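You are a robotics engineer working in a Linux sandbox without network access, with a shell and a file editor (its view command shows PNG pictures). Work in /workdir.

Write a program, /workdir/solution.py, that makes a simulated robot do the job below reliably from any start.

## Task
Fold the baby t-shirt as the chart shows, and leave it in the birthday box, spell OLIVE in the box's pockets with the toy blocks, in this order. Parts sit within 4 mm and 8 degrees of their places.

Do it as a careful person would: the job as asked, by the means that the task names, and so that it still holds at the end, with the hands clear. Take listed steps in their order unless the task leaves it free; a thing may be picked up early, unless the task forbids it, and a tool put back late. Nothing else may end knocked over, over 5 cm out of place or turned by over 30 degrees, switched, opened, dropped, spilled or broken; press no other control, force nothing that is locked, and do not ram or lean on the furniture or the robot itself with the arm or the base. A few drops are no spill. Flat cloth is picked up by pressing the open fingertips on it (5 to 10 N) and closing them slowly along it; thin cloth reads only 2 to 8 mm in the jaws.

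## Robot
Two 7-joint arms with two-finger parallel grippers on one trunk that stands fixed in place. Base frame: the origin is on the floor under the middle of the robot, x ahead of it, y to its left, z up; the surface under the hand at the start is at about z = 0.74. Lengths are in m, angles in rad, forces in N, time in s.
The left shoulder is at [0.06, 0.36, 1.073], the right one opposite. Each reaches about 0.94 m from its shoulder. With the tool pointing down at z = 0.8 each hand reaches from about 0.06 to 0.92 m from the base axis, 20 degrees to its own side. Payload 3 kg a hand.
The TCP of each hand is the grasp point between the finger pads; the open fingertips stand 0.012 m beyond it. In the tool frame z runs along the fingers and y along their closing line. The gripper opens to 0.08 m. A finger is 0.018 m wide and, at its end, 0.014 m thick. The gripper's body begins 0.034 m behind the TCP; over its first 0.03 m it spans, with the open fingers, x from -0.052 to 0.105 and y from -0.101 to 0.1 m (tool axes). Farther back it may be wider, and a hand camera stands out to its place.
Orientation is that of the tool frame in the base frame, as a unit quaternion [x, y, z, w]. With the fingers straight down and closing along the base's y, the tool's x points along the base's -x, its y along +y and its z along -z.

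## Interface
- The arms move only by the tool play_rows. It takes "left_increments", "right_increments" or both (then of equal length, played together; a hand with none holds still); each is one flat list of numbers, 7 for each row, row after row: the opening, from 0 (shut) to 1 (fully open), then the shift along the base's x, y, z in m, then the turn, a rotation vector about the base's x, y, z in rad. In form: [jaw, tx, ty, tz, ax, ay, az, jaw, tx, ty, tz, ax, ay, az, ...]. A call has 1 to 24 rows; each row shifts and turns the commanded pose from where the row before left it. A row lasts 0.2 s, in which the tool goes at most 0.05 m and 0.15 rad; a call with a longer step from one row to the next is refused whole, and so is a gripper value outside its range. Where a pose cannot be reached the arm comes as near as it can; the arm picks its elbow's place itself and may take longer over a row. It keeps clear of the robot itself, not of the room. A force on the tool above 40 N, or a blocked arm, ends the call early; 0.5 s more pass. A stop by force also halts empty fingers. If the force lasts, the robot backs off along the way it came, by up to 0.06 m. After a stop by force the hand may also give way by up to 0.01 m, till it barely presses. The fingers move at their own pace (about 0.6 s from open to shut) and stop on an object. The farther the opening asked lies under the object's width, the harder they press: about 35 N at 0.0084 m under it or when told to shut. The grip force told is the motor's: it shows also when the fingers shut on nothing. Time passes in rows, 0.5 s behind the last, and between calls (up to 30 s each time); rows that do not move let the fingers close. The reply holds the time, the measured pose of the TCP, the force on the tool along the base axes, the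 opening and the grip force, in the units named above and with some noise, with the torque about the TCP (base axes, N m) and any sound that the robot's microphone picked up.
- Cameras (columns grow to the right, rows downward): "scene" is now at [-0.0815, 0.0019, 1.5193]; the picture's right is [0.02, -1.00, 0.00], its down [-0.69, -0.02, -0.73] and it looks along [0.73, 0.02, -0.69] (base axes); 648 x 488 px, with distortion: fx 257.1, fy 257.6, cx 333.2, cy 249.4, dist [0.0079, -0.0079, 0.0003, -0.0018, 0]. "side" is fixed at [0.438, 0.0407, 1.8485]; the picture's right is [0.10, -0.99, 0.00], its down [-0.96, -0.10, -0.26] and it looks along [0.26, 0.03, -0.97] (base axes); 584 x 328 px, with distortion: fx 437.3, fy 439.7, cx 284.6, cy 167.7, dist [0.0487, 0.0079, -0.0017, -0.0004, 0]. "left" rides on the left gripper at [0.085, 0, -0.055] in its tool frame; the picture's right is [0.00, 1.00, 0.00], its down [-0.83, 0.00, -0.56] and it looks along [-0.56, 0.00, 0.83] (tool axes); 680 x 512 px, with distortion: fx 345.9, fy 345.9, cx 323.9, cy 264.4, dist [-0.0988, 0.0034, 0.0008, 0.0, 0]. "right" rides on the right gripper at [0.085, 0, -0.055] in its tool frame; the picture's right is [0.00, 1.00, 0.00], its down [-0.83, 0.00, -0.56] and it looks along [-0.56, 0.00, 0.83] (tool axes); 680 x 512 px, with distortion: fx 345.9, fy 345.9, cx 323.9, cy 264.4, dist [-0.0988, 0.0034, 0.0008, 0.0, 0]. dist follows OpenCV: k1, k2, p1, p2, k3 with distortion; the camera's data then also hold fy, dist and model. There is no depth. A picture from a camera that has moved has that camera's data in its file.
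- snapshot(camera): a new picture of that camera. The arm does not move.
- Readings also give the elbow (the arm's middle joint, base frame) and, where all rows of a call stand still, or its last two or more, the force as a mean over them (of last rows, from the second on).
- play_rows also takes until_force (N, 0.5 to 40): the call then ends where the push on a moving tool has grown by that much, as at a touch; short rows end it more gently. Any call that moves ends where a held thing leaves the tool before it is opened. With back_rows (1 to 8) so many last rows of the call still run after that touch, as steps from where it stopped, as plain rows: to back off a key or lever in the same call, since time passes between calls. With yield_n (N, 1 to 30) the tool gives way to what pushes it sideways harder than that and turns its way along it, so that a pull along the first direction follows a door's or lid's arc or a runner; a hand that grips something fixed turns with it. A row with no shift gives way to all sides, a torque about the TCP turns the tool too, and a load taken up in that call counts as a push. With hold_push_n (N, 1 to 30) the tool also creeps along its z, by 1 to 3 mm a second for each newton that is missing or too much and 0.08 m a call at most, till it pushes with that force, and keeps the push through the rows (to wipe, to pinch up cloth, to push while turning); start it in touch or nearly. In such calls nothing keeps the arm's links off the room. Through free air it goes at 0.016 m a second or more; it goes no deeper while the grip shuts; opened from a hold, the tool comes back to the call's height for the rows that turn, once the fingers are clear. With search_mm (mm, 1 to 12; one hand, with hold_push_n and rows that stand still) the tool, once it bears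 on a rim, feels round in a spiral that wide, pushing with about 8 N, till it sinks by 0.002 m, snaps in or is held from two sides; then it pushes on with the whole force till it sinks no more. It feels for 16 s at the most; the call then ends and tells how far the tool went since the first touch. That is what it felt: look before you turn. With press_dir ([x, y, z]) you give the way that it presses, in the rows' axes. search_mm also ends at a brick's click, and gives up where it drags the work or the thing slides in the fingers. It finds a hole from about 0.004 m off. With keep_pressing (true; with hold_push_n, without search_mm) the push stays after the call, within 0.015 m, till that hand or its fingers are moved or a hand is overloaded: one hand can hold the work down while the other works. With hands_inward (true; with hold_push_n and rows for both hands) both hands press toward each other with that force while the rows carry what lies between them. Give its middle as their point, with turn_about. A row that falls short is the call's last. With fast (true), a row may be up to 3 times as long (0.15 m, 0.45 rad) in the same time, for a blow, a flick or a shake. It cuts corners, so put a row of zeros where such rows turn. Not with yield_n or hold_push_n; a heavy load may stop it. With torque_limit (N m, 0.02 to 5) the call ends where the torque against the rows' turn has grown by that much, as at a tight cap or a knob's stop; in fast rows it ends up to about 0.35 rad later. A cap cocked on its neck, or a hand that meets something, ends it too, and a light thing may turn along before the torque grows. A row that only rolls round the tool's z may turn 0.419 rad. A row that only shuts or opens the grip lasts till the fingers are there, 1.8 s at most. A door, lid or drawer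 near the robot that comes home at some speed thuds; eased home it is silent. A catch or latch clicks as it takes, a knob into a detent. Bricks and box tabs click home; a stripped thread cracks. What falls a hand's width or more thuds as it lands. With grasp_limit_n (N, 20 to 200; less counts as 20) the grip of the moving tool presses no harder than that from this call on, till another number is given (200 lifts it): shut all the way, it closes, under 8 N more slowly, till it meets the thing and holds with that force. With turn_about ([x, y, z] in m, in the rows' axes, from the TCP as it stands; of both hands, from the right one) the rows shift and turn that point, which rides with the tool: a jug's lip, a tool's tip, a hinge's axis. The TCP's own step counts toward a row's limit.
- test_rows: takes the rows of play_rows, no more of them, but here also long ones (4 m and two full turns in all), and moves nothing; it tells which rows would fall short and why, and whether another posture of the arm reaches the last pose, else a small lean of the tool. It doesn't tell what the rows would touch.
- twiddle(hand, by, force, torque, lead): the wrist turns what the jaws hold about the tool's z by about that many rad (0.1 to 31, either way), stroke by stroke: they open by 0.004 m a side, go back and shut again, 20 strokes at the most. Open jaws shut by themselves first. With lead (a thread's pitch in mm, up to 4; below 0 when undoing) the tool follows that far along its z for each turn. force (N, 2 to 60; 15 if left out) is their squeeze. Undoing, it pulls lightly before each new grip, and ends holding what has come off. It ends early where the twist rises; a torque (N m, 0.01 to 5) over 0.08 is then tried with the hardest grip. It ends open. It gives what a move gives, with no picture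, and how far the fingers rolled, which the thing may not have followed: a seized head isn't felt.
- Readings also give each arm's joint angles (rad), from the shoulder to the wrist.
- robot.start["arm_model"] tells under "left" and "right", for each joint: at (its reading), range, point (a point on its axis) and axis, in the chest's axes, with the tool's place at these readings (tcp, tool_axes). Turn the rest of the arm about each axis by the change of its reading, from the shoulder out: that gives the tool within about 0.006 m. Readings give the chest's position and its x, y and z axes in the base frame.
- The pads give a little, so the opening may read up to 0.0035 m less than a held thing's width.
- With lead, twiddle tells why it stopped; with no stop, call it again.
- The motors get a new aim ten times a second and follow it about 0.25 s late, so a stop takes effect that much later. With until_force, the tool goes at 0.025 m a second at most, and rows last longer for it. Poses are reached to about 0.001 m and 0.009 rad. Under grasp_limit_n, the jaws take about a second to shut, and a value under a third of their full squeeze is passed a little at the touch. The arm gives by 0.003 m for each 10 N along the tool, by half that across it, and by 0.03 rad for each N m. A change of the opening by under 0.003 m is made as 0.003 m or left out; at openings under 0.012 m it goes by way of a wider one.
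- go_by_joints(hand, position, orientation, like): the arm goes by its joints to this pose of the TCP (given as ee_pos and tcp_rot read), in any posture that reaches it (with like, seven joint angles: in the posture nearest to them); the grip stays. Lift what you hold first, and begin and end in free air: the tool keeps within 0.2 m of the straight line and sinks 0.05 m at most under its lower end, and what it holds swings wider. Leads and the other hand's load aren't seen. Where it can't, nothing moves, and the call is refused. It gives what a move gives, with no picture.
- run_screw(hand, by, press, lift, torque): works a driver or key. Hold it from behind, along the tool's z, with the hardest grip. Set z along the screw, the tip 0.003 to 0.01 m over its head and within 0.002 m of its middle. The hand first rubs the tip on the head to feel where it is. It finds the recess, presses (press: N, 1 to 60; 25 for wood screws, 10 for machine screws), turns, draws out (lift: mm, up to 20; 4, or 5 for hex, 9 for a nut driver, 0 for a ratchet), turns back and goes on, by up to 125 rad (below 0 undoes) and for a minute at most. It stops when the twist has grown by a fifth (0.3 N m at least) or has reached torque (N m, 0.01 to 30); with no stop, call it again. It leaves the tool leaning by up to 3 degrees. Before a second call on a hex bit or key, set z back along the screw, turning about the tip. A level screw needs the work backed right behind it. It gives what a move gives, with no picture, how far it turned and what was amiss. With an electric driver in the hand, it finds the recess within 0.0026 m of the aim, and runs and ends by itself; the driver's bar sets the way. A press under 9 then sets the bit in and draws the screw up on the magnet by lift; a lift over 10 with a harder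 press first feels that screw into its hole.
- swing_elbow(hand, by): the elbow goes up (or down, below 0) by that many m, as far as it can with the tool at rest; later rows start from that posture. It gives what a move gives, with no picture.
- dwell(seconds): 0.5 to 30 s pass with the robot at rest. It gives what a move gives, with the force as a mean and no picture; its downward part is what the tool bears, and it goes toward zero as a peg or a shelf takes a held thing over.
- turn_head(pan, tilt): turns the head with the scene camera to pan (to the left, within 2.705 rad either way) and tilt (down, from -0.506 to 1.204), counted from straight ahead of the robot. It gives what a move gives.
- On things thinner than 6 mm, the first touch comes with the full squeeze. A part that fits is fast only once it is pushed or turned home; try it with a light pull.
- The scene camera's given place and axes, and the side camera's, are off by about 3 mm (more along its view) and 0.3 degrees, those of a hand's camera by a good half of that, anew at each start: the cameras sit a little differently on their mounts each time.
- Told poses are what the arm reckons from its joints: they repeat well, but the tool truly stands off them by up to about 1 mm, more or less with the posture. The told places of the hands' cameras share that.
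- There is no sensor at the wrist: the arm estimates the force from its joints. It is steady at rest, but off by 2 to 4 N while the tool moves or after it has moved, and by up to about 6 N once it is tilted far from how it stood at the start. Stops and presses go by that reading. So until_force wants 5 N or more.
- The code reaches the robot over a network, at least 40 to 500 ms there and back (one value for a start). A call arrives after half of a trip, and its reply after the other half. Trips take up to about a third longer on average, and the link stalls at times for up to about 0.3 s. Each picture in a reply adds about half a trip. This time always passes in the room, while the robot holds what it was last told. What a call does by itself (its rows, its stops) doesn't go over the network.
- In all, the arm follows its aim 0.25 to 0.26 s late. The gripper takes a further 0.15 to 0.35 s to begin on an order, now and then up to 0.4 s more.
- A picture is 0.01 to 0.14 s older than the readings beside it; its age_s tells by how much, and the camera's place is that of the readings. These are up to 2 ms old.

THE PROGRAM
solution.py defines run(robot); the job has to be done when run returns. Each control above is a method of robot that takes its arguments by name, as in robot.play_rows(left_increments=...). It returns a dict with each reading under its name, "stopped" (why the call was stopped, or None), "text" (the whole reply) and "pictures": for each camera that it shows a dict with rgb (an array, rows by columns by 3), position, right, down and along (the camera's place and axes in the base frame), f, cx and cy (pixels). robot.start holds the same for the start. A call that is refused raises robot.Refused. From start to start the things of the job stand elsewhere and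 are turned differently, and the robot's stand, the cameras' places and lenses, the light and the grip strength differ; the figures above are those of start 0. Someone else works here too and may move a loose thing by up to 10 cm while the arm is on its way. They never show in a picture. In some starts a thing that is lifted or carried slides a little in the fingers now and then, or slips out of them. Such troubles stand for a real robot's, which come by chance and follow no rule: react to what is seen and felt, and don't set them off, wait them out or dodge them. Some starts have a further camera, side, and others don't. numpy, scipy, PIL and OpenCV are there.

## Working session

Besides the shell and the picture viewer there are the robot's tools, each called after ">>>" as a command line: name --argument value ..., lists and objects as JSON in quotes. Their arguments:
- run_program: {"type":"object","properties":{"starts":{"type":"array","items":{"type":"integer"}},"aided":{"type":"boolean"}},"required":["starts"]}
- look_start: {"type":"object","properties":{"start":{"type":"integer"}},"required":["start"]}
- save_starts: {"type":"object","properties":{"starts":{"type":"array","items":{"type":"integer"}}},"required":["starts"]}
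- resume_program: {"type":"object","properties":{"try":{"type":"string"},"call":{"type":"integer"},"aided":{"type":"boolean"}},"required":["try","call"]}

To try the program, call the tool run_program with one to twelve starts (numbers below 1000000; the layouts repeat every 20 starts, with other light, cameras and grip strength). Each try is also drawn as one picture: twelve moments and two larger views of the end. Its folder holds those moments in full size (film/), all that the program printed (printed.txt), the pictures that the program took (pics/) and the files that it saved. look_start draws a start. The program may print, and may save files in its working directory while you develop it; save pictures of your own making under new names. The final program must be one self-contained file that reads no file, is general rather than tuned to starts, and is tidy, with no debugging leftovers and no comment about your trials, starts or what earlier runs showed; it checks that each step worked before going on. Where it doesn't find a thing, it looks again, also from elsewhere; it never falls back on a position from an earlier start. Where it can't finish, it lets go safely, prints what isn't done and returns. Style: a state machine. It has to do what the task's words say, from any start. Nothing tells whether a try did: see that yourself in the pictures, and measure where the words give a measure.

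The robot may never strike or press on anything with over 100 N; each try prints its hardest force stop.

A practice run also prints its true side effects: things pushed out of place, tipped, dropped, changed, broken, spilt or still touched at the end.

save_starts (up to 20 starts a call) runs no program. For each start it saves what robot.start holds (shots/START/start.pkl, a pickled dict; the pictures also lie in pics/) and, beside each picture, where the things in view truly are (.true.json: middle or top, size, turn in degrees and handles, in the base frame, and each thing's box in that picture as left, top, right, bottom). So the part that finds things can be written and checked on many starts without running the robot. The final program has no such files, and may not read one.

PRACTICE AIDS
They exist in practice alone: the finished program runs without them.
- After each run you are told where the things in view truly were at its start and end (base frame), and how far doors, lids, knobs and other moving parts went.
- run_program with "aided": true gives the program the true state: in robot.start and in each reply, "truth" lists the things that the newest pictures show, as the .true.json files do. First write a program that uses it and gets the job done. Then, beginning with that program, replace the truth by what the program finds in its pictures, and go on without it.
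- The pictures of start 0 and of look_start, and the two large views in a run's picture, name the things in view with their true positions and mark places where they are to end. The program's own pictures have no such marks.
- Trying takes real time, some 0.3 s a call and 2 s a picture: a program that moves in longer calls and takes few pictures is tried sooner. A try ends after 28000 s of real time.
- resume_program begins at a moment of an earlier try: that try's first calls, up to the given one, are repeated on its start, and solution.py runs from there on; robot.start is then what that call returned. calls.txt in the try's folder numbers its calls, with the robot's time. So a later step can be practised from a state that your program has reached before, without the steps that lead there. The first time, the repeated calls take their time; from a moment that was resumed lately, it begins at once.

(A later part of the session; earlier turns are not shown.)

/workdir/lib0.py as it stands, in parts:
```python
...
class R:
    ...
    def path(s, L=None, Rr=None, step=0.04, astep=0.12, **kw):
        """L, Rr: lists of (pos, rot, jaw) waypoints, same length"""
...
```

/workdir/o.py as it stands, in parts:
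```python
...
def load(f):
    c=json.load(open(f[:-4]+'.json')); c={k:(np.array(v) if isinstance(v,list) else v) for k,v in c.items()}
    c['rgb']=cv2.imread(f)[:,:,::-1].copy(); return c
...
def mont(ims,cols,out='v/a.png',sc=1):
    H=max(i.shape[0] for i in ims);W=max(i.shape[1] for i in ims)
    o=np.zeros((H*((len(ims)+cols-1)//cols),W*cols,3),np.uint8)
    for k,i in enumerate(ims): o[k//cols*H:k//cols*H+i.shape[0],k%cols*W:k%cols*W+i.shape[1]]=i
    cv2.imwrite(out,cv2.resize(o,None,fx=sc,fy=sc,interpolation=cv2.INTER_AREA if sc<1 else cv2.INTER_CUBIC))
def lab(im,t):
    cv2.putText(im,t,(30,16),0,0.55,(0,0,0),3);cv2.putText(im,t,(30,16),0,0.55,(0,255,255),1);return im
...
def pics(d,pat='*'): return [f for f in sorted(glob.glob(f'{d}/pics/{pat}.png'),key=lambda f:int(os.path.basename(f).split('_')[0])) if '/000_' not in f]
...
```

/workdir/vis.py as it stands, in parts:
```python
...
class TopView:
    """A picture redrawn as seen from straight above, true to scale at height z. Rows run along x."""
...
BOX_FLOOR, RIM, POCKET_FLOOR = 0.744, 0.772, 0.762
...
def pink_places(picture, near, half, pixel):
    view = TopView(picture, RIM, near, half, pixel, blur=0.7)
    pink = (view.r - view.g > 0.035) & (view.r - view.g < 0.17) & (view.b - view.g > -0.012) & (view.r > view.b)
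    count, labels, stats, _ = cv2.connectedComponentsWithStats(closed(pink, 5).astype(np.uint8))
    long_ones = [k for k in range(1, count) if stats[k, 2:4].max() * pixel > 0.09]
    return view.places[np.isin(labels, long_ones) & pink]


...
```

```bash
cd /workdir; cat src/cc_block_vision.py; cat expdrop.py; cat o.py
```

```text
# ---------------------------------------------------------------- seeing the blocks

NAME = "OLIVE"
HUES = {"O": -3, "L": 22, "I": 120, "V": 218, "E": 280}
HUE_SPREAD = {"O": 19, "L": 16, "I": 30, "V": 20, "E": 30}
LEAST_SATURATION = {"O": 0.44, "L": 0.46, "I": 0.26, "V": 0.33, "E": 0.18}
BLOCK = 0.032
ON_TABLE, IN_POCKET = TABLE + BLOCK, POCKET_FLOOR + BLOCK
UP = np.array([0.0, 0.0, 1.0])

Block = namedtuple("Block", "letter frame top letter_up likeness")


def grid(count):
    """A square of points a millimetre apart."""
    line = (np.arange(count) - (count - 1) / 2) * 0.001
    return np.stack(np.meshgrid(line, line, indexing="ij"), -1)


def face_pattern(mark):
    """The white on a block's face: its border, and a letter that stands along u or the dot of the other faces."""
    u, v = np.moveaxis(grid(128), -1, 0) * 250
    tall = np.abs(u) < 9.5
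    marks = {"O": (np.hypot(u, v) < 8.2) & (np.hypot(u / 5.2, v / 4.2) > 1),
             "L": tall & (np.abs(v) < 7.2) & ((v > 2.8) | (u < -6.2)),
             "I": tall & (np.abs(v) < 2.3),
             "V": tall & (np.abs(np.abs(v) - 0.36 * (u + 9.4)) < 2.1),
             "E": tall & (np.abs(v) < 7.4) & ((v > 3.1) | (np.abs(u) > 6.1) | (np.abs(u) < 1.5)),
             ".": np.hypot(u, v) < 4.5}
    out = np.maximum(np.abs(u), np.abs(v))
    white = marks[mark] + 0.55 * (out > 13.3) - 0.15 * (out > 15)
    return cv2.resize(cv2.GaussianBlur(white.astype(np.float32), (0, 0), 3.2), (32, 32), interpolation=cv2.INTER_AREA)


PATTERNS = {mark: face_pattern(mark) for mark in NAME + "."}


def face_colours(picture, middle, u, v, slack=0):
    return colours_at(picture, np.asarray(middle) + grid(32 + 2 * slack) @ np.array([u, v]))


def top_face(frame, top):
    return [*frame.origin, top], [*frame.u, 0], [*frame.v, 0]


def side_face(frame, top):
    """The side of a block that faces along its frame's u."""
    return [*frame.world([BLOCK / 2, 0]), top - BLOCK / 2], UP, [*-frame.v, 0]


def match_face(picture, face, letter, slack):
    """Searches a face's plane for the letter or a dot; gives likeness, whether it is the letter, turn and offset."""
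    white = face_colours(picture, *face, slack).min(-1)
    matches = []
    for mark, quarters in [(letter, k) for k in range(4)] + [(".", 0)]:
        scores = cv2.matchTemplate(white, np.rot90(PATTERNS[mark], quarters).copy(), cv2.TM_CCOEFF_NORMED)
        cell = np.unravel_index(np.argmax(scores), scores.shape)
        matches.append((float(scores[cell]), mark == letter, 90 * quarters, (np.array(cell) - slack) * 0.001))
    return max(matches, key=lambda match: match[0])


def match_top(picture, frame, top, letter, slack):
    likeness, lettered, turn, offset = match_face(picture, top_face(frame, top), letter, slack)
    return Block(letter, Frame(frame.world(offset), wrapped(frame.angle + turn)), top, lettered, likeness)


def along_sight(picture, point, z):
    """Where the line of sight through a point meets a height."""
    camera = np.asarray(picture["position"])
    return (camera + (point - camera) * (camera[2] - z) / (camera[2] - point[2]))[:2]


def match_side(picture, place, outward, top, letter, slack):
    """A block from its side near a place. This finds one that shows its bare underside too."""
    middle, u, v = face = side_face(Frame(place - BLOCK / 2 * heading(outward), outward), top)
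    likeness, _, _, offset = match_face(picture, face, letter, slack)
    place = along_sight(picture, middle + offset @ np.array([u, v]), middle[2])
    return Block(letter, Frame(place - BLOCK / 2 * heading(outward), outward), top, False, likeness)


def refine_top(picture, block):
    pattern = PATTERNS[block.letter if block.letter_up else "."]

    def frame_of(x):
        return Frame(block.frame.origin + 0.001 * x[:2], block.frame.angle + 3 * x[2])

    def unlikeness(x):
        white = face_colours(picture, *top_face(frame_of(x), block.top)).min(-1)
        return -cv2.matchTemplate(white, pattern, cv2.TM_CCOEFF_NORMED).item()

    best = minimize(unlikeness, np.zeros(3), method="Nelder-Mead",
                    options={"initial_simplex": np.eye(4, 3), "xatol": 0.05, "fatol": 1e-3})
    return match_top(picture, frame_of(best.x), block.top, block.letter, 0)


def refine_side(picture, block):
    place, angles = block.frame.world([BLOCK / 2, 0]), block.frame.angle + np.arange(-9, 10)
    return likeliest([match_side(picture, place, angle, block.top, block.letter, 3) for angle in angles])[0]


def likeliest(blocks, count=1):
    return sorted(blocks, key=lambda block: -block.likeness)[:count]


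def hue_and_saturation(colours):
    hsv = cv2.cvtColor((colours / 255).astype(np.float32), cv2.COLOR_RGB2HSV)
    return hsv[..., 0], hsv[..., 1] * np.minimum(1, hsv[..., 2] / 0.2)


def colour_peaks(view, letter, count=5):
    """The places that stand out the most in a letter's colour."""
    hue, saturation = hue_and_saturation(view.image)
    layer = (saturation * np.exp(-(wrapped(hue - HUES[letter]) / 22) ** 2)).astype(np.float32)
    layer = cv2.GaussianBlur(layer, (0, 0), 0.009 / view.pixel) - cv2.GaussianBlur(layer, (0, 0), 0.025 / view.pixel)
    peaks = (layer == cv2.dilate(layer, np.ones((15, 15)))) & (layer > 0.005) & view.seen
    return view.places[peaks][np.argsort(-layer[peaks])[:count]]


def ground_colour(picture, face):
    """Hue and saturation of a face's ground, against the white of its mark: light and shade drop out."""
    black = 0.8 * np.percentile(picture["rgb"][::4, ::4].reshape(-1, 3), 0.5, axis=0)
    colours, out = np.maximum(face_colours(picture, *face) - black, 1), np.abs(grid(32)).max(-1)
    inner = colours[out < 0.009]
    white = inner[np.argsort(inner.min(-1))[-25:]].mean(0)
    ground = np.median(colours[np.abs(out - 0.011) < 0.001], axis=0)
    return [x.item() for x in hue_and_saturation(200 * ground[None, None] / white)]


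def has_colour(picture, face, letter):
    hue, saturation = ground_colour(picture, face)
    return saturation > LEAST_SATURATION[letter] and abs(wrapped(hue - HUES[letter])) < HUE_SPREAD[letter]


def has_border(picture, face):
    """Whether bare wood shows along all four sides of a face; a tile on the chart has no such frame."""
    white = face_colours(picture, *face).min(-1)
    ground = np.median(white[np.abs(np.abs(grid(32)).max(-1) - 0.011) < 0.001])
    border = min(np.median(np.rot90(white, k)[:3, 4:-4].max(0)) for k in range(4))
    return border - ground > 0.04 * (white.max() - ground)


def over_box(box, place, margin=0.0):
    u, v = box.local(place)
    return BOX_FRONT - margin < u < BOX_BACK + margin and abs(v) < BOX_SIDE + margin


def find_blocks(picture, letter, near, half, box):
    """All that looks like the block of a letter, on the table or anywhere in the box."""
    def plausible(block):
        return block.likeness > 0.5 and over_box(box, block.frame.origin, 0.005) == (block.top > ON_TABLE)

    found = []
    for peak in colour_peaks(TopView(picture, ON_TABLE, near, half, 0.002), letter):
        peak, tops, sides = np.append(peak, ON_TABLE), [], []
        heights = [ON_TABLE, *(IN_POCKET + 0.005 * np.arange(-3, 4))] if over_box(box, peak[:2], 0.06) else [ON_TABLE]
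        facing = angle_of(np.asarray(picture["position"]) - peak)
        for top in heights:
            tops += [match_top(picture, Frame(along_sight(picture, peak, top), angle), top, letter, 22)
                     for angle in range(0, 90, 10)]
            sides += [match_side(picture, along_sight(picture, peak, top - BLOCK / 2), facing + angle, top, letter, 26)
                      for angle in range(-50, 51, 10)]
        tops = [refine_top(picture, b) for b in likeliest(filter(plausible, tops), 3)]
        sides = [refine_side(picture, b) for b in likeliest(filter(plausible, sides), 2)]
        found += [b for b in tops if has_colour(picture, top_face(b.frame, b.top), letter)
                  and (b.likeness > 0.8 or has_border(picture, top_face(b.frame, b.top)))]
        found += [b for b in sides if has_colour(picture, side_face(b.frame, b.top), letter)]
    return [b for b in found if b.likeness > 0.68]


def gap_between(block, other):
    return np.linalg.norm(block.frame.origin - other.frame.origin)


def trust(block):
    """A letter on top says more than a dot, which four faces have."""
    return block.likeness + 0.15 * block.letter_up


def best_sightings(sightings, known):
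    """The most trusted sighting of each letter that is not yet known; no two blocks can share a place."""
    blocks = list(known)
    for block in sorted(sightings, key=trust, reverse=True):
        if all(block.letter != b.letter and gap_between(block, b) > 0.025 for b in blocks):
            blocks.append(block)
    return blocks[len(known):]


def shows_letter(picture, block, outward):
    """Whether the letter is on the side of a tipped block that faces this way."""
    face = side_face(Frame(block.frame.origin, outward), block.top)
    likeness, lettered = match_face(picture, face, block.letter, 4)[:2]
    return lettered and likeness > 0.5
class Dropper(Spy):
    def __init__(s,robot):
        Spy.__init__(s,robot); s.rng=np.random.default_rng(int(abs(np.sum(robot.start['right_ee_pos']))*1e4)); s.drops=0; s.t_name=None
    def play_rows(s,**k):
        t=s.last['time_s']
        if (s.t_name is None and t>400) or (s.t_name and t-s.t_name>560): raise KeyboardInterrupt
        rows=np.array(k.get('right_increments') or np.zeros(7)).reshape(-1,7); p=np.array(s.last['right_ee_pos']); end=p+rows[:,1:4].sum(0)
        if s.t_name and t-s.t_name<400 and s.drops<5 and 0.028<s.last['right_width']<0.036 and rows[0,0]==0 and end[0]>0.8 and np.linalg.norm((end-p)[:2])>0.12 and s.rng.random()<0.65:
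            r=int(s.rng.integers(max(len(rows)-5,1),len(rows))); rows=rows[:r+1]; rows[r-1:,0]=0.55; s.drops+=1
            out=dict(Spy.__getattr__(s,'play_rows')(right_increments=[float(x) for x in rows.ravel()]))
            print('    DROP at',p+rows[:r,1:4].sum(0)); out['stopped']='the held thing left the tool'; return out
        return Spy.__getattr__(s,'play_rows')(**k)
    def snapshot(s,**k):
        r=Spy.__getattr__(s,'snapshot')(**k)
        if s.t_name and k['camera']=='right' and s.last['right_ee_pos'][2]>0.99:
            print('      all',[(t['name'][:3],t['centre'],t.get('tilt')) for t in r.get('truth',[]) if 'block' in t['name']])
        return r
_init=SpellName.__init__
def _ini(self,arms,room):
    _init(self,arms,room); arms.robot.t_name=arms.reading['time_s']
SpellName.__init__=_ini
_faults=FoldShirt.faults_of
def _f(self,*a):
    print('    faults',_faults(self,*a)); return []
FoldShirt.faults_of=_f
_run=run
def run(robot):
    t0=time.time(); print('exp drop')
    try: _run(Dropper(robot))
    except KeyboardInterrupt: print('CUT')
    print('real',time.time()-t0)
    raise RuntimeError('practice wrapper, not a deliverable')
import cv2,numpy as np,sys,glob,os,json
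def load(f):
    c=json.load(open(f[:-4]+'.json')); c={k:(np.array(v) if isinstance(v,list) else v) for k,v in c.items()}
    c['rgb']=cv2.imread(f)[:,:,::-1].copy(); return c
def project(c,P):
    d=P-c['position']; z=d@c['along']; z=np.maximum(z,1e-3); x=d@c['right']/z; y=d@c['down']/z
    k1,k2,p1,p2,k3=c['dist']; r2=np.minimum(x*x+y*y,2.5); g=1+k1*r2+k2*r2*r2
    return np.stack([c['cx']+c['f']*(x*g+2*p1*x*y+p2*(r2+2*x*x)),c['cy']+c['fy']*(y*g+p1*(r2+2*y*y)+2*p2*x*y)],-1)
def ortho(c,x0=0.48,x1=0.98,y0=-0.22,y1=0.3,res=0.001,z=0.744,grid=True):
    X,Y=np.meshgrid(np.arange(x1,x0,-res),np.arange(y1,y0,-res),indexing='ij')
    uv=project(c,np.stack([X,Y,np.full_like(X,z)],-1)).astype(np.float32)
    im=cv2.remap(c['rgb'][:,:,::-1],uv[...,0],uv[...,1],cv2.INTER_CUBIC)
    if grid:
        for x in np.arange(np.ceil(x0*20)/20,x1,0.05):
            for y in np.arange(np.ceil(y0*20)/20,y1,0.05):
                cv2.circle(im,(int(round((y1-y)/res)),int(round((x1-x)/res))),1,(0,0,255),-1)
        for x in np.arange(np.ceil(x0*10)/10,x1,0.1): cv2.putText(im,f'{x:.1f}',(0,int((x1-x)/res)+4),0,0.4,(0,0,255),1)
        for y in np.arange(np.ceil(y0*10)/10,y1,0.1): cv2.putText(im,f'{y:.1f}',(int((y1-y)/res)-10,im.shape[0]-4),0,0.4,(0,0,255),1)
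    return im
def mont(ims,cols,out='v/a.png',sc=1):
    H=max(i.shape[0] for i in ims);W=max(i.shape[1] for i in ims)
    o=np.zeros((H*((len(ims)+cols-1)//cols),W*cols,3),np.uint8)
    for k,i in enumerate(ims): o[k//cols*H:k//cols*H+i.shape[0],k%cols*W:k%cols*W+i.shape[1]]=i
    cv2.imwrite(out,cv2.resize(o,None,fx=sc,fy=sc,interpolation=cv2.INTER_AREA if sc<1 else cv2.INTER_CUBIC))
def lab(im,t):
    cv2.putText(im,t,(30,16),0,0.55,(0,0,0),3);cv2.putText(im,t,(30,16),0,0.55,(0,255,255),1);return im
def runs(n): return sorted(glob.glob(f'runs/{n}_*'),key=lambda d:int(''.join(ch for ch in d.split('start')[-1] if ch.isdigit()) or 0))
def pics(d,pat='*'): return [f for f in sorted(glob.glob(f'{d}/pics/{pat}.png'),key=lambda f:int(os.path.basename(f).split('_')[0])) if '/000_' not in f]
def view(f,mode):
    c=load(f)
    if mode=='o': im=ortho(c,**({'y0':-0.42,'y1':0.1} if f.split('/')[1].endswith('start9') else {}))
    else:
        im=c['rgb'][:,:,::-1].copy()
        if 'left' in f or 'right' in f: im=cv2.resize(cv2.rotate(im,cv2.ROTATE_180),(520,392),interpolation=cv2.INTER_AREA)
        elif 'scene' in f:
            u,v=project(c,np.array([0.68,0.04,0.92])).astype(int); w=int(c['f']*0.4)
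            im=cv2.resize(im[max(v-w,0):v+w,max(u-w,0):u+w],(500,500),interpolation=cv2.INTER_CUBIC)
    return lab(im,f.split('/')[1].split('_')[-1]+' '+os.path.basename(f)[:-4])
if __name__=='__main__':
    # o.py run cols scale spec...   spec = pattern:index:mode
    ims=[]
    for d in runs(sys.argv[1]) if not os.path.isdir(sys.argv[1]) else [sys.argv[1]]:
        for sp in sys.argv[4:]:
            pat,idx,mode=sp.split(':'); fs=pics(d,'*'+pat)
            if idx!='a':
                try: fs=[fs[int(idx)]]
                except IndexError: ims.append(np.zeros((10,10,3),np.uint8)); continue
            ims+=[view(f,mode) for f in fs]
    mont(ims,int(sys.argv[2]),sc=float(sys.argv[3]))
```

```bash
cd /workdir; for s in 45 32 34 53 109 36 51; do echo "=== $s"; grep -v "^    \(saw\|seat\|took\|down\|over\|touch\|pockets\|slid\)" runs/041_start$s/log.txt | awk '/survey/{f=1} f' | cut -c1-130 | head -60; done
```

```text
=== 45
248 s: survey
      tbox [0.725, -0.3, 0.757] -90.0000
      all [('red', [0.927, 0.3, 0.756], 0), ('ora', [0.6, 0.441, 0.756], 0), ('gre', [0.824, 0.295, 0.756], 0), ('blu', [0.643, 0.
    box (array([ 0.8385, -0.3016]), 0.0)
257 s: choose
    letter I
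257 s: fetch
      tb gre [0.824, 0.295, 0.756] -5.0000 0
274 s: choose
    letter O
274 s: fetch
      tb red [0.927, 0.3, 0.756] -30.0000 0
292 s: choose
    letter O
292 s: insert
      tb red [0.614, 0.161, 0.756] -2.0000 0
    DROP at [ 0.8135 -0.1473  0.849 ]
    the held thing left the tool
311 s: survey
      truth {'top_z': 0.774, 'own_corners': [[0.669, -0.252, 0.758], [0.703, -0.227, 0.751], [0.639, -0.328, 0.757], [0.698, -0.31
      tbox [0.725, -0.3, 0.757] -90.0000
      all [('red', [0.873, -0.154, 0.756], 90), ('ora', [0.6, 0.441, 0.756], 0), ('gre', [0.66, -0.001, 0.756], 0), ('blu', [0.643
    box (array([ 0.839 , -0.3016]), 0.0)
      tbox [0.725, -0.3, 0.757] -90.0000
      all [('red', [0.873, -0.154, 0.756], 90), ('ora', [0.6, 0.441, 0.756], 0), ('gre', [0.66, -0.001, 0.756], 0), ('blu', [0.643
328 s: choose
    letter V
328 s: fetch
      tb blu [0.643, 0.323, 0.756] 39.0000 0
344 s: choose
    letter E
344 s: fetch
      tb pur [0.757, 0.379, 0.756] -51.0000 0
360 s: choose
    letter L
360 s: fetch
      tb ora [0.6, 0.441, 0.756] -12.0000 0
377 s: choose
    letter O
377 s: fetch
      tb red [0.873, -0.154, 0.756] 0.0000 90
      tbox [0.725, -0.3, 0.757] -90.0000
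    the fingers came down on something
392 s: survey
      truth {'top_z': 0.774, 'own_corners': [[0.669, -0.252, 0.758], [0.703, -0.227, 0.751], [0.639, -0.328, 0.757], [0.699, -0.31
      tbox [0.725, -0.301, 0.757] -90.0000
      all [('red', [0.873, -0.154, 0.756], 90), ('ora', [0.73, -0.001, 0.756], 0), ('gre', [0.66, -0.001, 0.756], 0), ('blu', [0.6
    box (array([ 0.8391, -0.3016]), -0.375)
      tb ora [0.73, -0.001, 0.756] 0.0000 0
      tbox [0.725, -0.301, 0.757] -90.0000
      all [('red', [0.873, -0.154, 0.756], 90), ('ora', [0.73, -0.001, 0.756], 0), ('gre', [0.66, -0.001, 0.756], 0), ('blu', [0.6
410 s: choose
    letter O
410 s: fetch
      tb red [0.873, -0.154, 0.756] 0.0000 90
      tbox [0.725, -0.301, 0.757] -90.0000
    the fingers came down on something
422 s: survey
      truth {'top_z': 0.774, 'own_corners': [[0.67, -0.252, 0.758], [0.704, -0.227, 0.751], [0.64, -0.328, 0.757], [0.699, -0.314,
      tbox [0.725, -0.301, 0.757] -90.0000
=== 32
282 s: survey
      tbox [0.725, -0.3, 0.757] -90.0000
      all [('red', [0.807, 0.37, 0.756], 0), ('ora', [0.592, 0.398, 0.756], 0), ('gre', [0.919, 0.441, 0.756], 0), ('blu', [0.714,
    box (array([ 0.8384, -0.3024]), 0.0)
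      tb blu [0.714, 0.345, 0.756] 43.0000 0
293 s: choose
    letter O
293 s: fetch
      tb red [0.807, 0.37, 0.756] 21.0000 0
313 s: choose
    letter O
313 s: insert
      tb red [0.66, 0.0, 0.756] 0.0000 0
      tbox [0.725, -0.3, 0.757] -90.0000
    DROP at [ 0.8087 -0.1559  0.8482]
    the held thing left the tool
331 s: survey
      tbox [0.725, -0.3, 0.757] -90.0000
      all [('red', [0.833, -0.107, 0.756], 90), ('ora', [0.592, 0.398, 0.756], 0), ('gre', [0.919, 0.441, 0.756], 0), ('blu', [0.7
    box (array([ 0.8379, -0.3019]), 0.0)
      tb blu [0.714, 0.345, 0.756] 43.0000 0
      tbox [0.725, -0.3, 0.757] -90.0000
      all [('red', [0.833, -0.107, 0.756], 90), ('ora', [0.592, 0.398, 0.756], 0), ('gre', [0.919, 0.441, 0.756], 0), ('blu', [0.7
348 s: choose
    letter O
348 s: fetch
      tb red [0.833, -0.107, 0.756] -37.0000 90
      tbox [0.725, -0.3, 0.757] -90.0000
371 s: choose
    letter O
371 s: roll
      tb red [0.659, -0.001, 0.756] 18.0000 90
      tb red [0.659, -0.001, 0.756] 18.0000 90
      tb red [0.66, 0.001, 0.756] 91.0000 90
431 s: survey
      tbox [0.725, -0.3, 0.757] -90.0000
      all [('red', [0.664, 0.002, 0.756], 0), ('ora', [0.592, 0.398, 0.756], 0), ('gre', [0.919, 0.441, 0.756], 0), ('blu', [0.714
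    box (array([ 0.8384, -0.3014]), 0.0)
      tb blu [0.714, 0.345, 0.756] 43.0000 0
442 s: choose
    letter O
442 s: insert
      tb red [0.664, 0.002, 0.756] 91.0000 0
      tbox [0.725, -0.3, 0.757] -90.0000
    the jaws did not shut on a block
456 s: survey
      tbox [0.725, -0.3, 0.757] -90.0000
      all [('red', [0.707, -0.084, 0.756], 0), ('ora', [0.592, 0.398, 0.756], 0), ('gre', [0.919, 0.441, 0.756], 0), ('blu', [0.71
    box (array([ 0.8384, -0.3024]), -0.25)
      tb blu [0.714, 0.345, 0.756] 43.0000 0
464 s: choose
    letter O
464 s: insert
      tb red [0.707, -0.084, 0.756] 91.0000 0
      tbox [0.725, -0.3, 0.757] -90.0000
    DROP at [ 0.8145 -0.168   0.8483]
    the held thing left the tool
481 s: survey
      tbox [0.725, -0.3, 0.757] -90.0000
      all [('red', [0.861, -0.15, 0.756], 90), ('ora', [0.592, 0.398, 0.756], 0), ('gre', [0.919, 0.441, 0.756], 0), ('blu', [0.71
=== 34
248 s: survey
      tbox [0.725, -0.3, 0.757] -90.0000
      all [('red', [0.847, 0.318, 0.756], 0), ('ora', [0.6, 0.423, 0.756], 0), ('gre', [0.943, 0.39, 0.756], 0), ('blu', [0.792, 0
    box (array([ 0.8394, -0.3004]), 0.0)
257 s: choose
    letter O
257 s: fetch
      tb red [0.847, 0.318, 0.756] 10.0000 0
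279 s: choose
    letter O
279 s: insert
      tb red [0.663, -0.001, 0.756] -3.0000 0
      tbox [0.725, -0.3, 0.757] -90.0000
    STOP 133 stopped in row 2 (right hand): the held thing left the tool; the commanded pose is now the measured one
    stopped in row 2 (right hand): the held thing left the tool; the commanded pose is now the measured one
296 s: survey
      tbox [0.725, -0.3, 0.757] -90.0000
      all [('red', [0.665, -0.001, 0.756], 0), ('ora', [0.6, 0.423, 0.756], 0), ('gre', [0.943, 0.39, 0.756], 0), ('blu', [0.792, 
    box (array([ 0.8394, -0.301 ]), 0.375)
306 s: choose
    letter O
306 s: insert
      tb red [0.665, -0.001, 0.756] -3.0000 0
      tbox [0.725, -0.3, 0.757] -90.0000
    STOP 147 stopped in row 3 (right hand): the held thing left the tool; the commanded pose is now the measured one
    stopped in row 3 (right hand): the held thing left the tool; the commanded pose is now the measured one
322 s: survey
      tbox [0.725, -0.3, 0.757] -90.0000
      all [('red', [0.706, -0.075, 0.756], 90), ('ora', [0.6, 0.423, 0.756], 0), ('gre', [0.943, 0.39, 0.756], 0), ('blu', [0.792,
    box (array([ 0.84  , -0.3013]), 0.0)
      tbox [0.725, -0.3, 0.757] -90.0000
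      all [('red', [0.706, -0.075, 0.756], 90), ('ora', [0.6, 0.423, 0.756], 0), ('gre', [0.943, 0.39, 0.756], 0), ('blu', [0.792,
342 s: choose
    letter O
342 s: roll
      tb red [0.706, -0.075, 0.756] -3.0000 90
      tbox [0.725, -0.3, 0.757] -90.0000
      tb red [0.706, -0.075, 0.756] -3.0000 90
      tb red [0.706, -0.075, 0.756] -3.0000 90
      tbox [0.725, -0.3, 0.757] -90.0000
    STOP 174 stopped in row 6 (right hand): the held thing left the tool; the commanded pose is now the measured one
    stopped in row 6 (right hand): the held thing left the tool; the commanded pose is now the measured one
376 s: survey
      tbox [0.725, -0.3, 0.757] -90.0000
      all [('red', [0.688, -0.039, 0.756], 90), ('ora', [0.6, 0.423, 0.756], 0), ('gre', [0.943, 0.39, 0.756], 0), ('blu', [0.792,
    box (array([ 0.8394, -0.3008]), 0.0)
      tbox [0.725, -0.3, 0.757] -90.0000
      all [('red', [0.688, -0.039, 0.756], 90), ('ora', [0.6, 0.423, 0.756], 0), ('gre', [0.943, 0.39, 0.756], 0), ('blu', [0.792,
394 s: choose
    letter O
394 s: roll
      tb red [0.688, -0.039, 0.756] 117.0000 90
      tbox [0.725, -0.3, 0.757] -90.0000
      tb red [0.688, -0.039, 0.756] 117.0000 90
      tb red [0.688, -0.039, 0.756] 117.0000 90
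      tbox [0.725, -0.3, 0.757] -90.0000
      tb red [0.662, 0.003, 0.756] 270.0000 90
456 s: survey
      tbox [0.725, -0.3, 0.757] -90.0000
      all [('red', [0.669, 0.002, 0.756], 0), ('ora', [0.6, 0.423, 0.756], 0), ('gre', [0.943, 0.39, 0.756], 0), ('blu', [0.792, 0
=== 53
243 s: survey
      tbox [0.725, -0.3, 0.757] -90.0000
      all [('red', [0.89, 0.35, 0.756], 0), ('ora', [0.586, 0.448, 0.756], 0), ('gre', [0.814, 0.473, 0.756], 0), ('blu', [0.794, 
    box (array([ 0.8404, -0.3023]), 0.0)
252 s: choose
    letter O
252 s: fetch
      tb red [0.89, 0.35, 0.756] -4.0000 0
    the jaws did not shut on a block
267 s: survey
      tbox [0.725, -0.3, 0.757] -90.0000
      all [('red', [0.921, 0.397, 0.756], 0), ('ora', [0.586, 0.448, 0.756], 0), ('gre', [0.814, 0.473, 0.756], 0), ('blu', [0.794
    box (array([ 0.8409, -0.3023]), 0.0)
278 s: choose
    letter I
278 s: fetch
      tb gre [0.814, 0.473, 0.756] 56.0000 0
297 s: choose
    letter V
297 s: fetch
      tb blu [0.794, 0.352, 0.756] 67.0000 0
314 s: choose
    letter O
314 s: fetch
      tb red [0.921, 0.397, 0.756] -6.0000 0
333 s: choose
    letter O
333 s: insert
      tb red [0.607, -0.09, 0.756] 4.0000 0
      tbox [0.725, -0.3, 0.757] -90.0000
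    DROP at [ 0.8021 -0.1703  0.8483]
    the held thing left the tool
353 s: survey
      tbox [0.725, -0.3, 0.757] -90.0000
      all [('red', [0.805, -0.143, 0.756], 90), ('ora', [0.586, 0.448, 0.756], 0), ('gre', [0.66, -0.001, 0.756], 0), ('blu', [0.6
    box None
      tbox [0.725, -0.3, 0.757] -90.0000
      all [('red', [0.805, -0.143, 0.756], 90), ('ora', [0.586, 0.448, 0.756], 0), ('gre', [0.66, -0.001, 0.756], 0), ('blu', [0.6
    box None
      tbox [0.725, -0.3, 0.757] -90.0000
      all [('red', [0.805, -0.143, 0.756], 90), ('ora', [0.586, 0.448, 0.756], 0), ('gre', [0.66, -0.001, 0.756], 0), ('blu', [0.6
    box None
    the box is not to be seen
369 s: survey
      tbox [0.725, -0.3, 0.757] -90.0000
      all [('red', [0.805, -0.143, 0.756], 90), ('ora', [0.586, 0.448, 0.756], 0), ('gre', [0.66, -0.001, 0.756], 0), ('blu', [0.6
    box None
      tbox [0.725, -0.3, 0.757] -90.0000
      all [('red', [0.805, -0.143, 0.756], 90), ('ora', [0.586, 0.448, 0.756], 0), ('gre', [0.66, -0.001, 0.756], 0), ('blu', [0.6
    box None
      tbox [0.725, -0.3, 0.757] -90.0000
      all [('red', [0.805, -0.143, 0.756], 90), ('ora', [0.586, 0.448, 0.756], 0), ('gre', [0.66, -0.001, 0.756], 0), ('blu', [0.6
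    box None
    the box is not to be seen
384 s: survey
      tbox [0.725, -0.3, 0.757] -90.0000
      all [('red', [0.805, -0.143, 0.756], 90), ('ora', [0.586, 0.448, 0.756], 0), ('gre', [0.66, -0.001, 0.756], 0), ('blu', [0.6
    box None
      tbox [0.725, -0.3, 0.757] -90.0000
      all [('red', [0.805, -0.143, 0.756], 90), ('ora', [0.586, 0.448, 0.756], 0), ('gre', [0.66, -0.001, 0.756], 0), ('blu', [0.6
=== 109
350 s: survey
      tbox [0.725, -0.5, 0.757] -90.0000
      all [('red', [0.75, 0.15, 0.756], 0), ('ora', [0.593, 0.129, 0.756], 0), ('gre', [0.827, 0.268, 0.756], 0), ('blu', [0.693, 
    box (array([ 0.84  , -0.5016]), -0.28545379638671875)
359 s: choose
    letter O
359 s: fetch
      tb red [0.75, 0.15, 0.756] 1.0000 0
377 s: choose
    letter O
377 s: insert
      tb red [0.664, -0.01, 0.756] 0.0000 0
    DROP at [ 0.8014 -0.3024  0.8478]
    the held thing left the tool
394 s: survey
      tbox [0.725, -0.5, 0.757] -90.0000
      all [('red', [0.802, -0.3, 0.756], 0), ('ora', [0.593, 0.129, 0.756], 0), ('gre', [0.827, 0.268, 0.756], 0), ('blu', [0.693,
    box (array([ 0.8404, -0.5017]), -0.5)
402 s: choose
    letter O
402 s: insert
      tb red [0.802, -0.3, 0.756] -1.0000 0
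      tbox [0.725, -0.5, 0.757] -90.0000
      tb red [0.841, -0.383, 0.838] 0.0000 1
      tbox [0.725, -0.5, 0.757] -90.0000
      tb red [0.841, -0.403, 0.779] 0.0000 0
      tbox [0.725, -0.5, 0.757] -90.0000
419 s: choose
    letter L
419 s: insert
      tb ora [0.593, 0.129, 0.756] -65.0000 0
      tb red [0.841, -0.403, 0.779] 0.0000 0
      tb ora [0.841, -0.43, 0.839] -1.0000 1
      tbox [0.725, -0.5, 0.757] -90.0000
      truth {'top_z': 0.773, 'own_corners': [[0.674, -0.429, 0.751], [0.718, -0.431, 0.754], [0.645, -0.513, 0.753], [0.726, -0.49
      tb ora [0.841, -0.451, 0.779] 0.0000 0
      tbox [0.725, -0.5, 0.757] -90.0000
439 s: choose
    letter I
439 s: fetch
      tb gre [0.827, 0.268, 0.756] 7.0000 0
455 s: choose
    letter I
455 s: insert
      tb gre [0.662, -0.01, 0.756] 1.0000 0
    DROP at [ 0.8251 -0.4385  0.849 ]
    the held thing left the tool
473 s: survey
      truth {'top_z': 0.773, 'own_corners': [[0.674, -0.43, 0.751], [0.716, -0.432, 0.753], [0.645, -0.513, 0.753], [0.726, -0.493
      tbox [0.725, -0.5, 0.757] -90.0000
      all [('red', [0.841, -0.403, 0.779], 0), ('ora', [0.841, -0.451, 0.779], 0), ('gre', [0.747, -0.397, 0.761], 87), ('blu', [0
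    box (array([ 0.8409, -0.5026]), -0.5478363037109375)
      all [('red', [0.841, -0.403, 0.779], 0), ('ora', [0.841, -0.451, 0.779], 0), ('gre', [0.747, -0.397, 0.761], 87), ('blu', [0
491 s: choose
    letter I
491 s: fetch
      tb gre [0.747, -0.397, 0.761] 207.0000 87
      tbox [0.725, -0.5, 0.757] -90.0000
    the fingers came down on something
502 s: survey
=== 36
233 s: survey
      tbox [0.725, -0.3, 0.757] -90.0000
      all [('red', [0.746, 0.296, 0.756], 0), ('ora', [0.57, 0.31, 0.756], 0), ('gre', [0.828, 0.392, 0.756], 0), ('blu', [0.761, 
    box (array([ 0.8406, -0.2998]), -0.375)
242 s: choose
    letter O
242 s: fetch
      tb red [0.746, 0.296, 0.756] 32.0000 0
260 s: choose
    letter O
260 s: insert
      tb red [0.664, 0.0, 0.756] -1.0000 0
      tbox [0.725, -0.3, 0.757] -90.0000
    DROP at [ 0.723  -0.062   0.8433]
    the held thing left the tool
278 s: survey
      tbox [0.725, -0.3, 0.757] -90.0000
      all [('red', [0.73, -0.068, 0.756], 0), ('ora', [0.57, 0.31, 0.756], 0), ('gre', [0.828, 0.392, 0.756], 0), ('blu', [0.761, 
    box (array([ 0.8401, -0.2993]), 0.27132415771484375)
287 s: choose
    letter O
287 s: insert
      tb red [0.73, -0.068, 0.756] 0.0000 0
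      tbox [0.725, -0.3, 0.757] -90.0000
    DROP at [ 0.8124 -0.1546  0.8472]
    the held thing left the tool
303 s: survey
      tbox [0.725, -0.3, 0.757] -90.0000
      all [('red', [0.805, -0.142, 0.756], 0), ('ora', [0.57, 0.31, 0.756], 0), ('gre', [0.828, 0.392, 0.756], 0), ('blu', [0.761,
    box None
      tbox [0.725, -0.3, 0.757] -90.0000
      all [('red', [0.805, -0.142, 0.756], 0), ('ora', [0.57, 0.31, 0.756], 0), ('gre', [0.828, 0.392, 0.756], 0), ('blu', [0.761,
    box None
      tbox [0.725, -0.3, 0.757] -90.0000
      all [('red', [0.805, -0.142, 0.756], 0), ('ora', [0.57, 0.31, 0.756], 0), ('gre', [0.828, 0.392, 0.756], 0), ('blu', [0.761,
    box None
    the box is not to be seen
319 s: survey
      tbox [0.725, -0.3, 0.757] -90.0000
      all [('red', [0.805, -0.142, 0.756], 0), ('ora', [0.57, 0.31, 0.756], 0), ('gre', [0.828, 0.392, 0.756], 0), ('blu', [0.761,
    box None
      tbox [0.725, -0.3, 0.757] -90.0000
      all [('red', [0.805, -0.142, 0.756], 0), ('ora', [0.57, 0.31, 0.756], 0), ('gre', [0.828, 0.392, 0.756], 0), ('blu', [0.761,
    box None
      tbox [0.725, -0.3, 0.757] -90.0000
      all [('red', [0.805, -0.142, 0.756], 0), ('ora', [0.57, 0.31, 0.756], 0), ('gre', [0.828, 0.392, 0.756], 0), ('blu', [0.761,
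    box None
    the box is not to be seen
333 s: survey
      tbox [0.725, -0.3, 0.757] -90.0000
      all [('red', [0.805, -0.142, 0.756], 0), ('ora', [0.57, 0.31, 0.756], 0), ('gre', [0.828, 0.392, 0.756], 0), ('blu', [0.761,
    box None
      tbox [0.725, -0.3, 0.757] -90.0000
      all [('red', [0.805, -0.142, 0.756], 0), ('ora', [0.57, 0.31, 0.756], 0), ('gre', [0.828, 0.392, 0.756], 0), ('blu', [0.761,
    box None
      tbox [0.725, -0.3, 0.757] -90.0000
      all [('red', [0.805, -0.142, 0.756], 0), ('ora', [0.57, 0.31, 0.756], 0), ('gre', [0.828, 0.392, 0.756], 0), ('blu', [0.761,
    box None
    the box is not to be seen
347 s: survey
=== 51
212 s: survey
      tbox [0.725, -0.3, 0.757] -90.0000
      all [('red', [0.736, 0.351, 0.756], 0), ('ora', [0.587, 0.419, 0.756], 0), ('gre', [0.819, 0.341, 0.756], 0), ('blu', [0.85,
    box (array([ 0.8369, -0.3002]), 0.0)
      tb red [0.736, 0.351, 0.756] -7.0000 0
220 s: choose
    letter O
220 s: fetch
      tb red [0.736, 0.351, 0.756] -7.0000 0
236 s: choose
    letter O
236 s: insert
      tb red [0.662, -0.001, 0.756] 1.0000 0
      tbox [0.725, -0.3, 0.757] -90.0000
    DROP at [ 0.7779 -0.1241  0.8466]
    the held thing left the tool
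251 s: survey
      tbox [0.725, -0.3, 0.757] -90.0000
      all [('red', [0.781, -0.123, 0.756], 0), ('ora', [0.587, 0.419, 0.756], 0), ('gre', [0.819, 0.341, 0.756], 0), ('blu', [0.85
    box (array([ 0.8373, -0.2997]), 0.5)
259 s: choose
    letter O
259 s: insert
      tb red [0.781, -0.123, 0.756] 0.0000 0
      tbox [0.725, -0.3, 0.757] -90.0000
      tb red [0.837, -0.182, 0.84] 0.0000 1
      tbox [0.725, -0.3, 0.757] -90.0000
      tb red [0.84, -0.202, 0.779] 0.0000 0
      tbox [0.725, -0.3, 0.757] -90.0000
276 s: choose
    letter L
276 s: fetch
      tb ora [0.587, 0.419, 0.756] -60.0000 0
293 s: choose
    letter L
293 s: insert
      tb ora [0.663, 0.0, 0.756] 0.0000 0
      tbox [0.725, -0.3, 0.757] -90.0000
    DROP at [ 0.7503 -0.1171  0.8448]
    the held thing left the tool
310 s: survey
      tbox [0.725, -0.3, 0.757] -90.0000
      all [('red', [0.84, -0.202, 0.779], 0), ('ora', [0.796, -0.134, 0.756], 0), ('gre', [0.819, 0.341, 0.756], 0), ('blu', [0.85
    box None
      tbox [0.725, -0.3, 0.757] -90.0000
      all [('red', [0.84, -0.202, 0.779], 0), ('ora', [0.796, -0.134, 0.756], 0), ('gre', [0.819, 0.341, 0.756], 0), ('blu', [0.85
    box None
      tbox [0.725, -0.3, 0.757] -90.0000
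      all [('red', [0.84, -0.202, 0.779], 0), ('ora', [0.796, -0.134, 0.756], 0), ('gre', [0.819, 0.341, 0.756], 0), ('blu', [0.85
    box None
    the box is not to be seen
322 s: survey
      tbox [0.725, -0.3, 0.757] -90.0000
      all [('red', [0.84, -0.202, 0.779], 0), ('ora', [0.796, -0.134, 0.756], 0), ('gre', [0.819, 0.341, 0.756], 0), ('blu', [0.85
    box None
      tbox [0.725, -0.3, 0.757] -90.0000
      all [('red', [0.84, -0.202, 0.779], 0), ('ora', [0.796, -0.134, 0.756], 0), ('gre', [0.819, 0.341, 0.756], 0), ('blu', [0.85
    box None
      tbox [0.725, -0.3, 0.757] -90.0000
      all [('red', [0.84, -0.202, 0.779], 0), ('ora', [0.796, -0.134, 0.756], 0), ('gre', [0.819, 0.341, 0.756], 0), ('blu', [0.85
```

```bash
cd /workdir; cat > t30.py <<'E'
import sys; sys.argv=sys.argv[:1]
from o import *
import vis
from vis import *
import o
ims=[]
for s in (53,36,51,46,52,32):
    d=f'runs/041_start{s}'
    fs=[f for f in pics(d,'*right') if o.load(f)['position'][2]>1.05 and o.load(f)['position'][1]<-0.2]
    f=fs[-3]; c=o.load(f)
    view=TopView(c,RIM,(0.725,-0.3),0.28,0.001,blur=0.7)
    pink=pink_places(c,(0.725,-0.3),0.28,0.001)
    im=np.ascontiguousarray(view.image[...,::-1].astype(np.uint8))
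    P=view.places
    for p in pink[::3]:
        i=np.argmin(np.abs(P[:,0,0]-p[0])); j=np.argmin(np.abs(P[0,:,1]-p[1])); im[i,j]=(0,255,0)
    ims.append(lab(im,f'{s} {os.path.basename(f)}'))
mont(ims,3,sc=0.9)
E
python3 t30.py; sed -n 1,140p src/a_base.py
```

```text
"""Fold the baby t-shirt into the birthday box, then spell OLIVE in the box's pockets.

The job is two state machines, FoldShirt and SpellName. Every state looks, acts and names the next state;
the next look is the check of what the last state did.
Lengths are in m, angles in degrees, forces in N.
"""
from collections import Counter, namedtuple
from itertools import permutations, product

import cv2
import numpy as np
from scipy.optimize import least_squares, minimize
from scipy.spatial import cKDTree
from scipy.spatial.transform import Rotation

# ---------------------------------------------------------------- robot and table

HANDS = ("left", "right")
SIDE = {"left": 1, "right": -1}
SHOULDER = {"left": np.array([0.06, 0.36, 1.073]), "right": np.array([0.06, -0.36, 1.073])}
WRIST_BACK, WRIST_ASIDE, MAX_STRETCH = 0.207, 0.088, 0.708
CAMERA_ON_TOOL = np.array([0.085, 0.0, -0.055])
FINGERS_DOWN = Rotation.from_quat([0, 1, 0, 0])
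FULL_OPENING = 0.08
TABLE = 0.74


class Trouble(Exception):
    """A step did not work out."""


class Slipped(Trouble):
    """What a hand held has left it."""


# ---------------------------------------------------------------- plane geometry

def unit(v):
    v = np.asarray(v, float)
    return v / max(np.linalg.norm(v), 1e-9)


def heading(angle):
    return np.array([np.cos(np.radians(angle)), np.sin(np.radians(angle))])


def angle_of(v):
    return np.degrees(np.arctan2(v[1], v[0]))


def turned(points, angle):
    c, s = heading(angle)
    return np.asarray(points, float) @ np.array([[c, s], [-s, c]])


def wrapped(angle, middle=0.0, period=360.0):
    return (angle - middle + period / 2) % period - period / 2 + middle


def extreme(points, direction):
    return points[np.argmax(points @ np.asarray(direction, float))]


class Frame:
    """A place on the table: an origin, an axis u, and an axis v to the left of u."""

    def __init__(self, origin, angle):
        self.origin, self.angle = np.array(origin, float), float(angle)
        self.u, self.v = heading(angle), heading(angle + 90)

    def world(self, points):
        return turned(points, self.angle) + self.origin

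    def local(self, points):
        return turned(np.asarray(points) - self.origin, -self.angle)

    def toward(self, other, part):
        return Frame(self.origin + part * (other.origin - self.origin),
                     self.angle + part * wrapped(other.angle - self.angle))


# ---------------------------------------------------------------- arms

def pose(place, z, yaw, lean=(0, 0)):
    """A tool pose. At yaw 0 the jaws close along y; lean tells where the wrist tips, and how far."""
    return np.array([place[0], place[1], z, yaw, lean[0], lean[1]], float)


def raised(p, by):
    return p + [0, 0, by, 0, 0, 0]


def at_height(p, z):
    return raised(p, z - p[2])


def swing(lean):
    lean = np.radians(lean)
    return Rotation.from_rotvec(np.stack([-lean[..., 1], lean[..., 0], 0 * lean[..., 0]], -1))


def rotation_of(p):
    return swing(p[4:]) * Rotation.from_euler("z", p[3], degrees=True) * FINGERS_DOWN


def stretch(hand, position, leans):
    """How far the arm has to stretch for a tool position, for each of the leans."""
    axis = swing(leans).apply([0, 0, -1])
    back = SHOULDER[hand] - (position - WRIST_BACK * axis)
    along = (back * axis).sum(-1)
    aside = np.linalg.norm(back - along[..., None] * axis, axis=-1)
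    return np.hypot(along, aside - WRIST_ASIDE)


def in_reach(hand, p):
    """The pose, leaned toward the shoulder as far as is needed to reach it."""
    leans = p[4:] + np.arange(0, 56, 0.5)[:, None] * unit(SHOULDER[hand][:2] - p[:2])
    good = stretch(hand, p[:3], leans) <= MAX_STRETCH
    if not good.any():
        raise Trouble(f"{np.round(p[:3], 2)} is out of the {hand} hand's reach")
    return np.concatenate([p[:4], leans[np.argmax(good)]])


def distance_from(hand, place):
    return np.linalg.norm(place[:2] - SHOULDER[hand][:2])


def easy_yaw(hand, place):
    """The yaw in the middle of the wrist's range at a place."""
    return angle_of(place[:2] - SHOULDER[hand][:2]) - 45 * SIDE[hand]


def camera_pose(place, z, yaw, tip=0.0):
    """The tool pose that puts a hand's camera at a place, tipped toward looking straight down."""
    p = pose(place, z, yaw, tip * heading(yaw))
    p[:3] -= rotation_of(p).apply(CAMERA_ON_TOOL)
    return p


class Arms:
```

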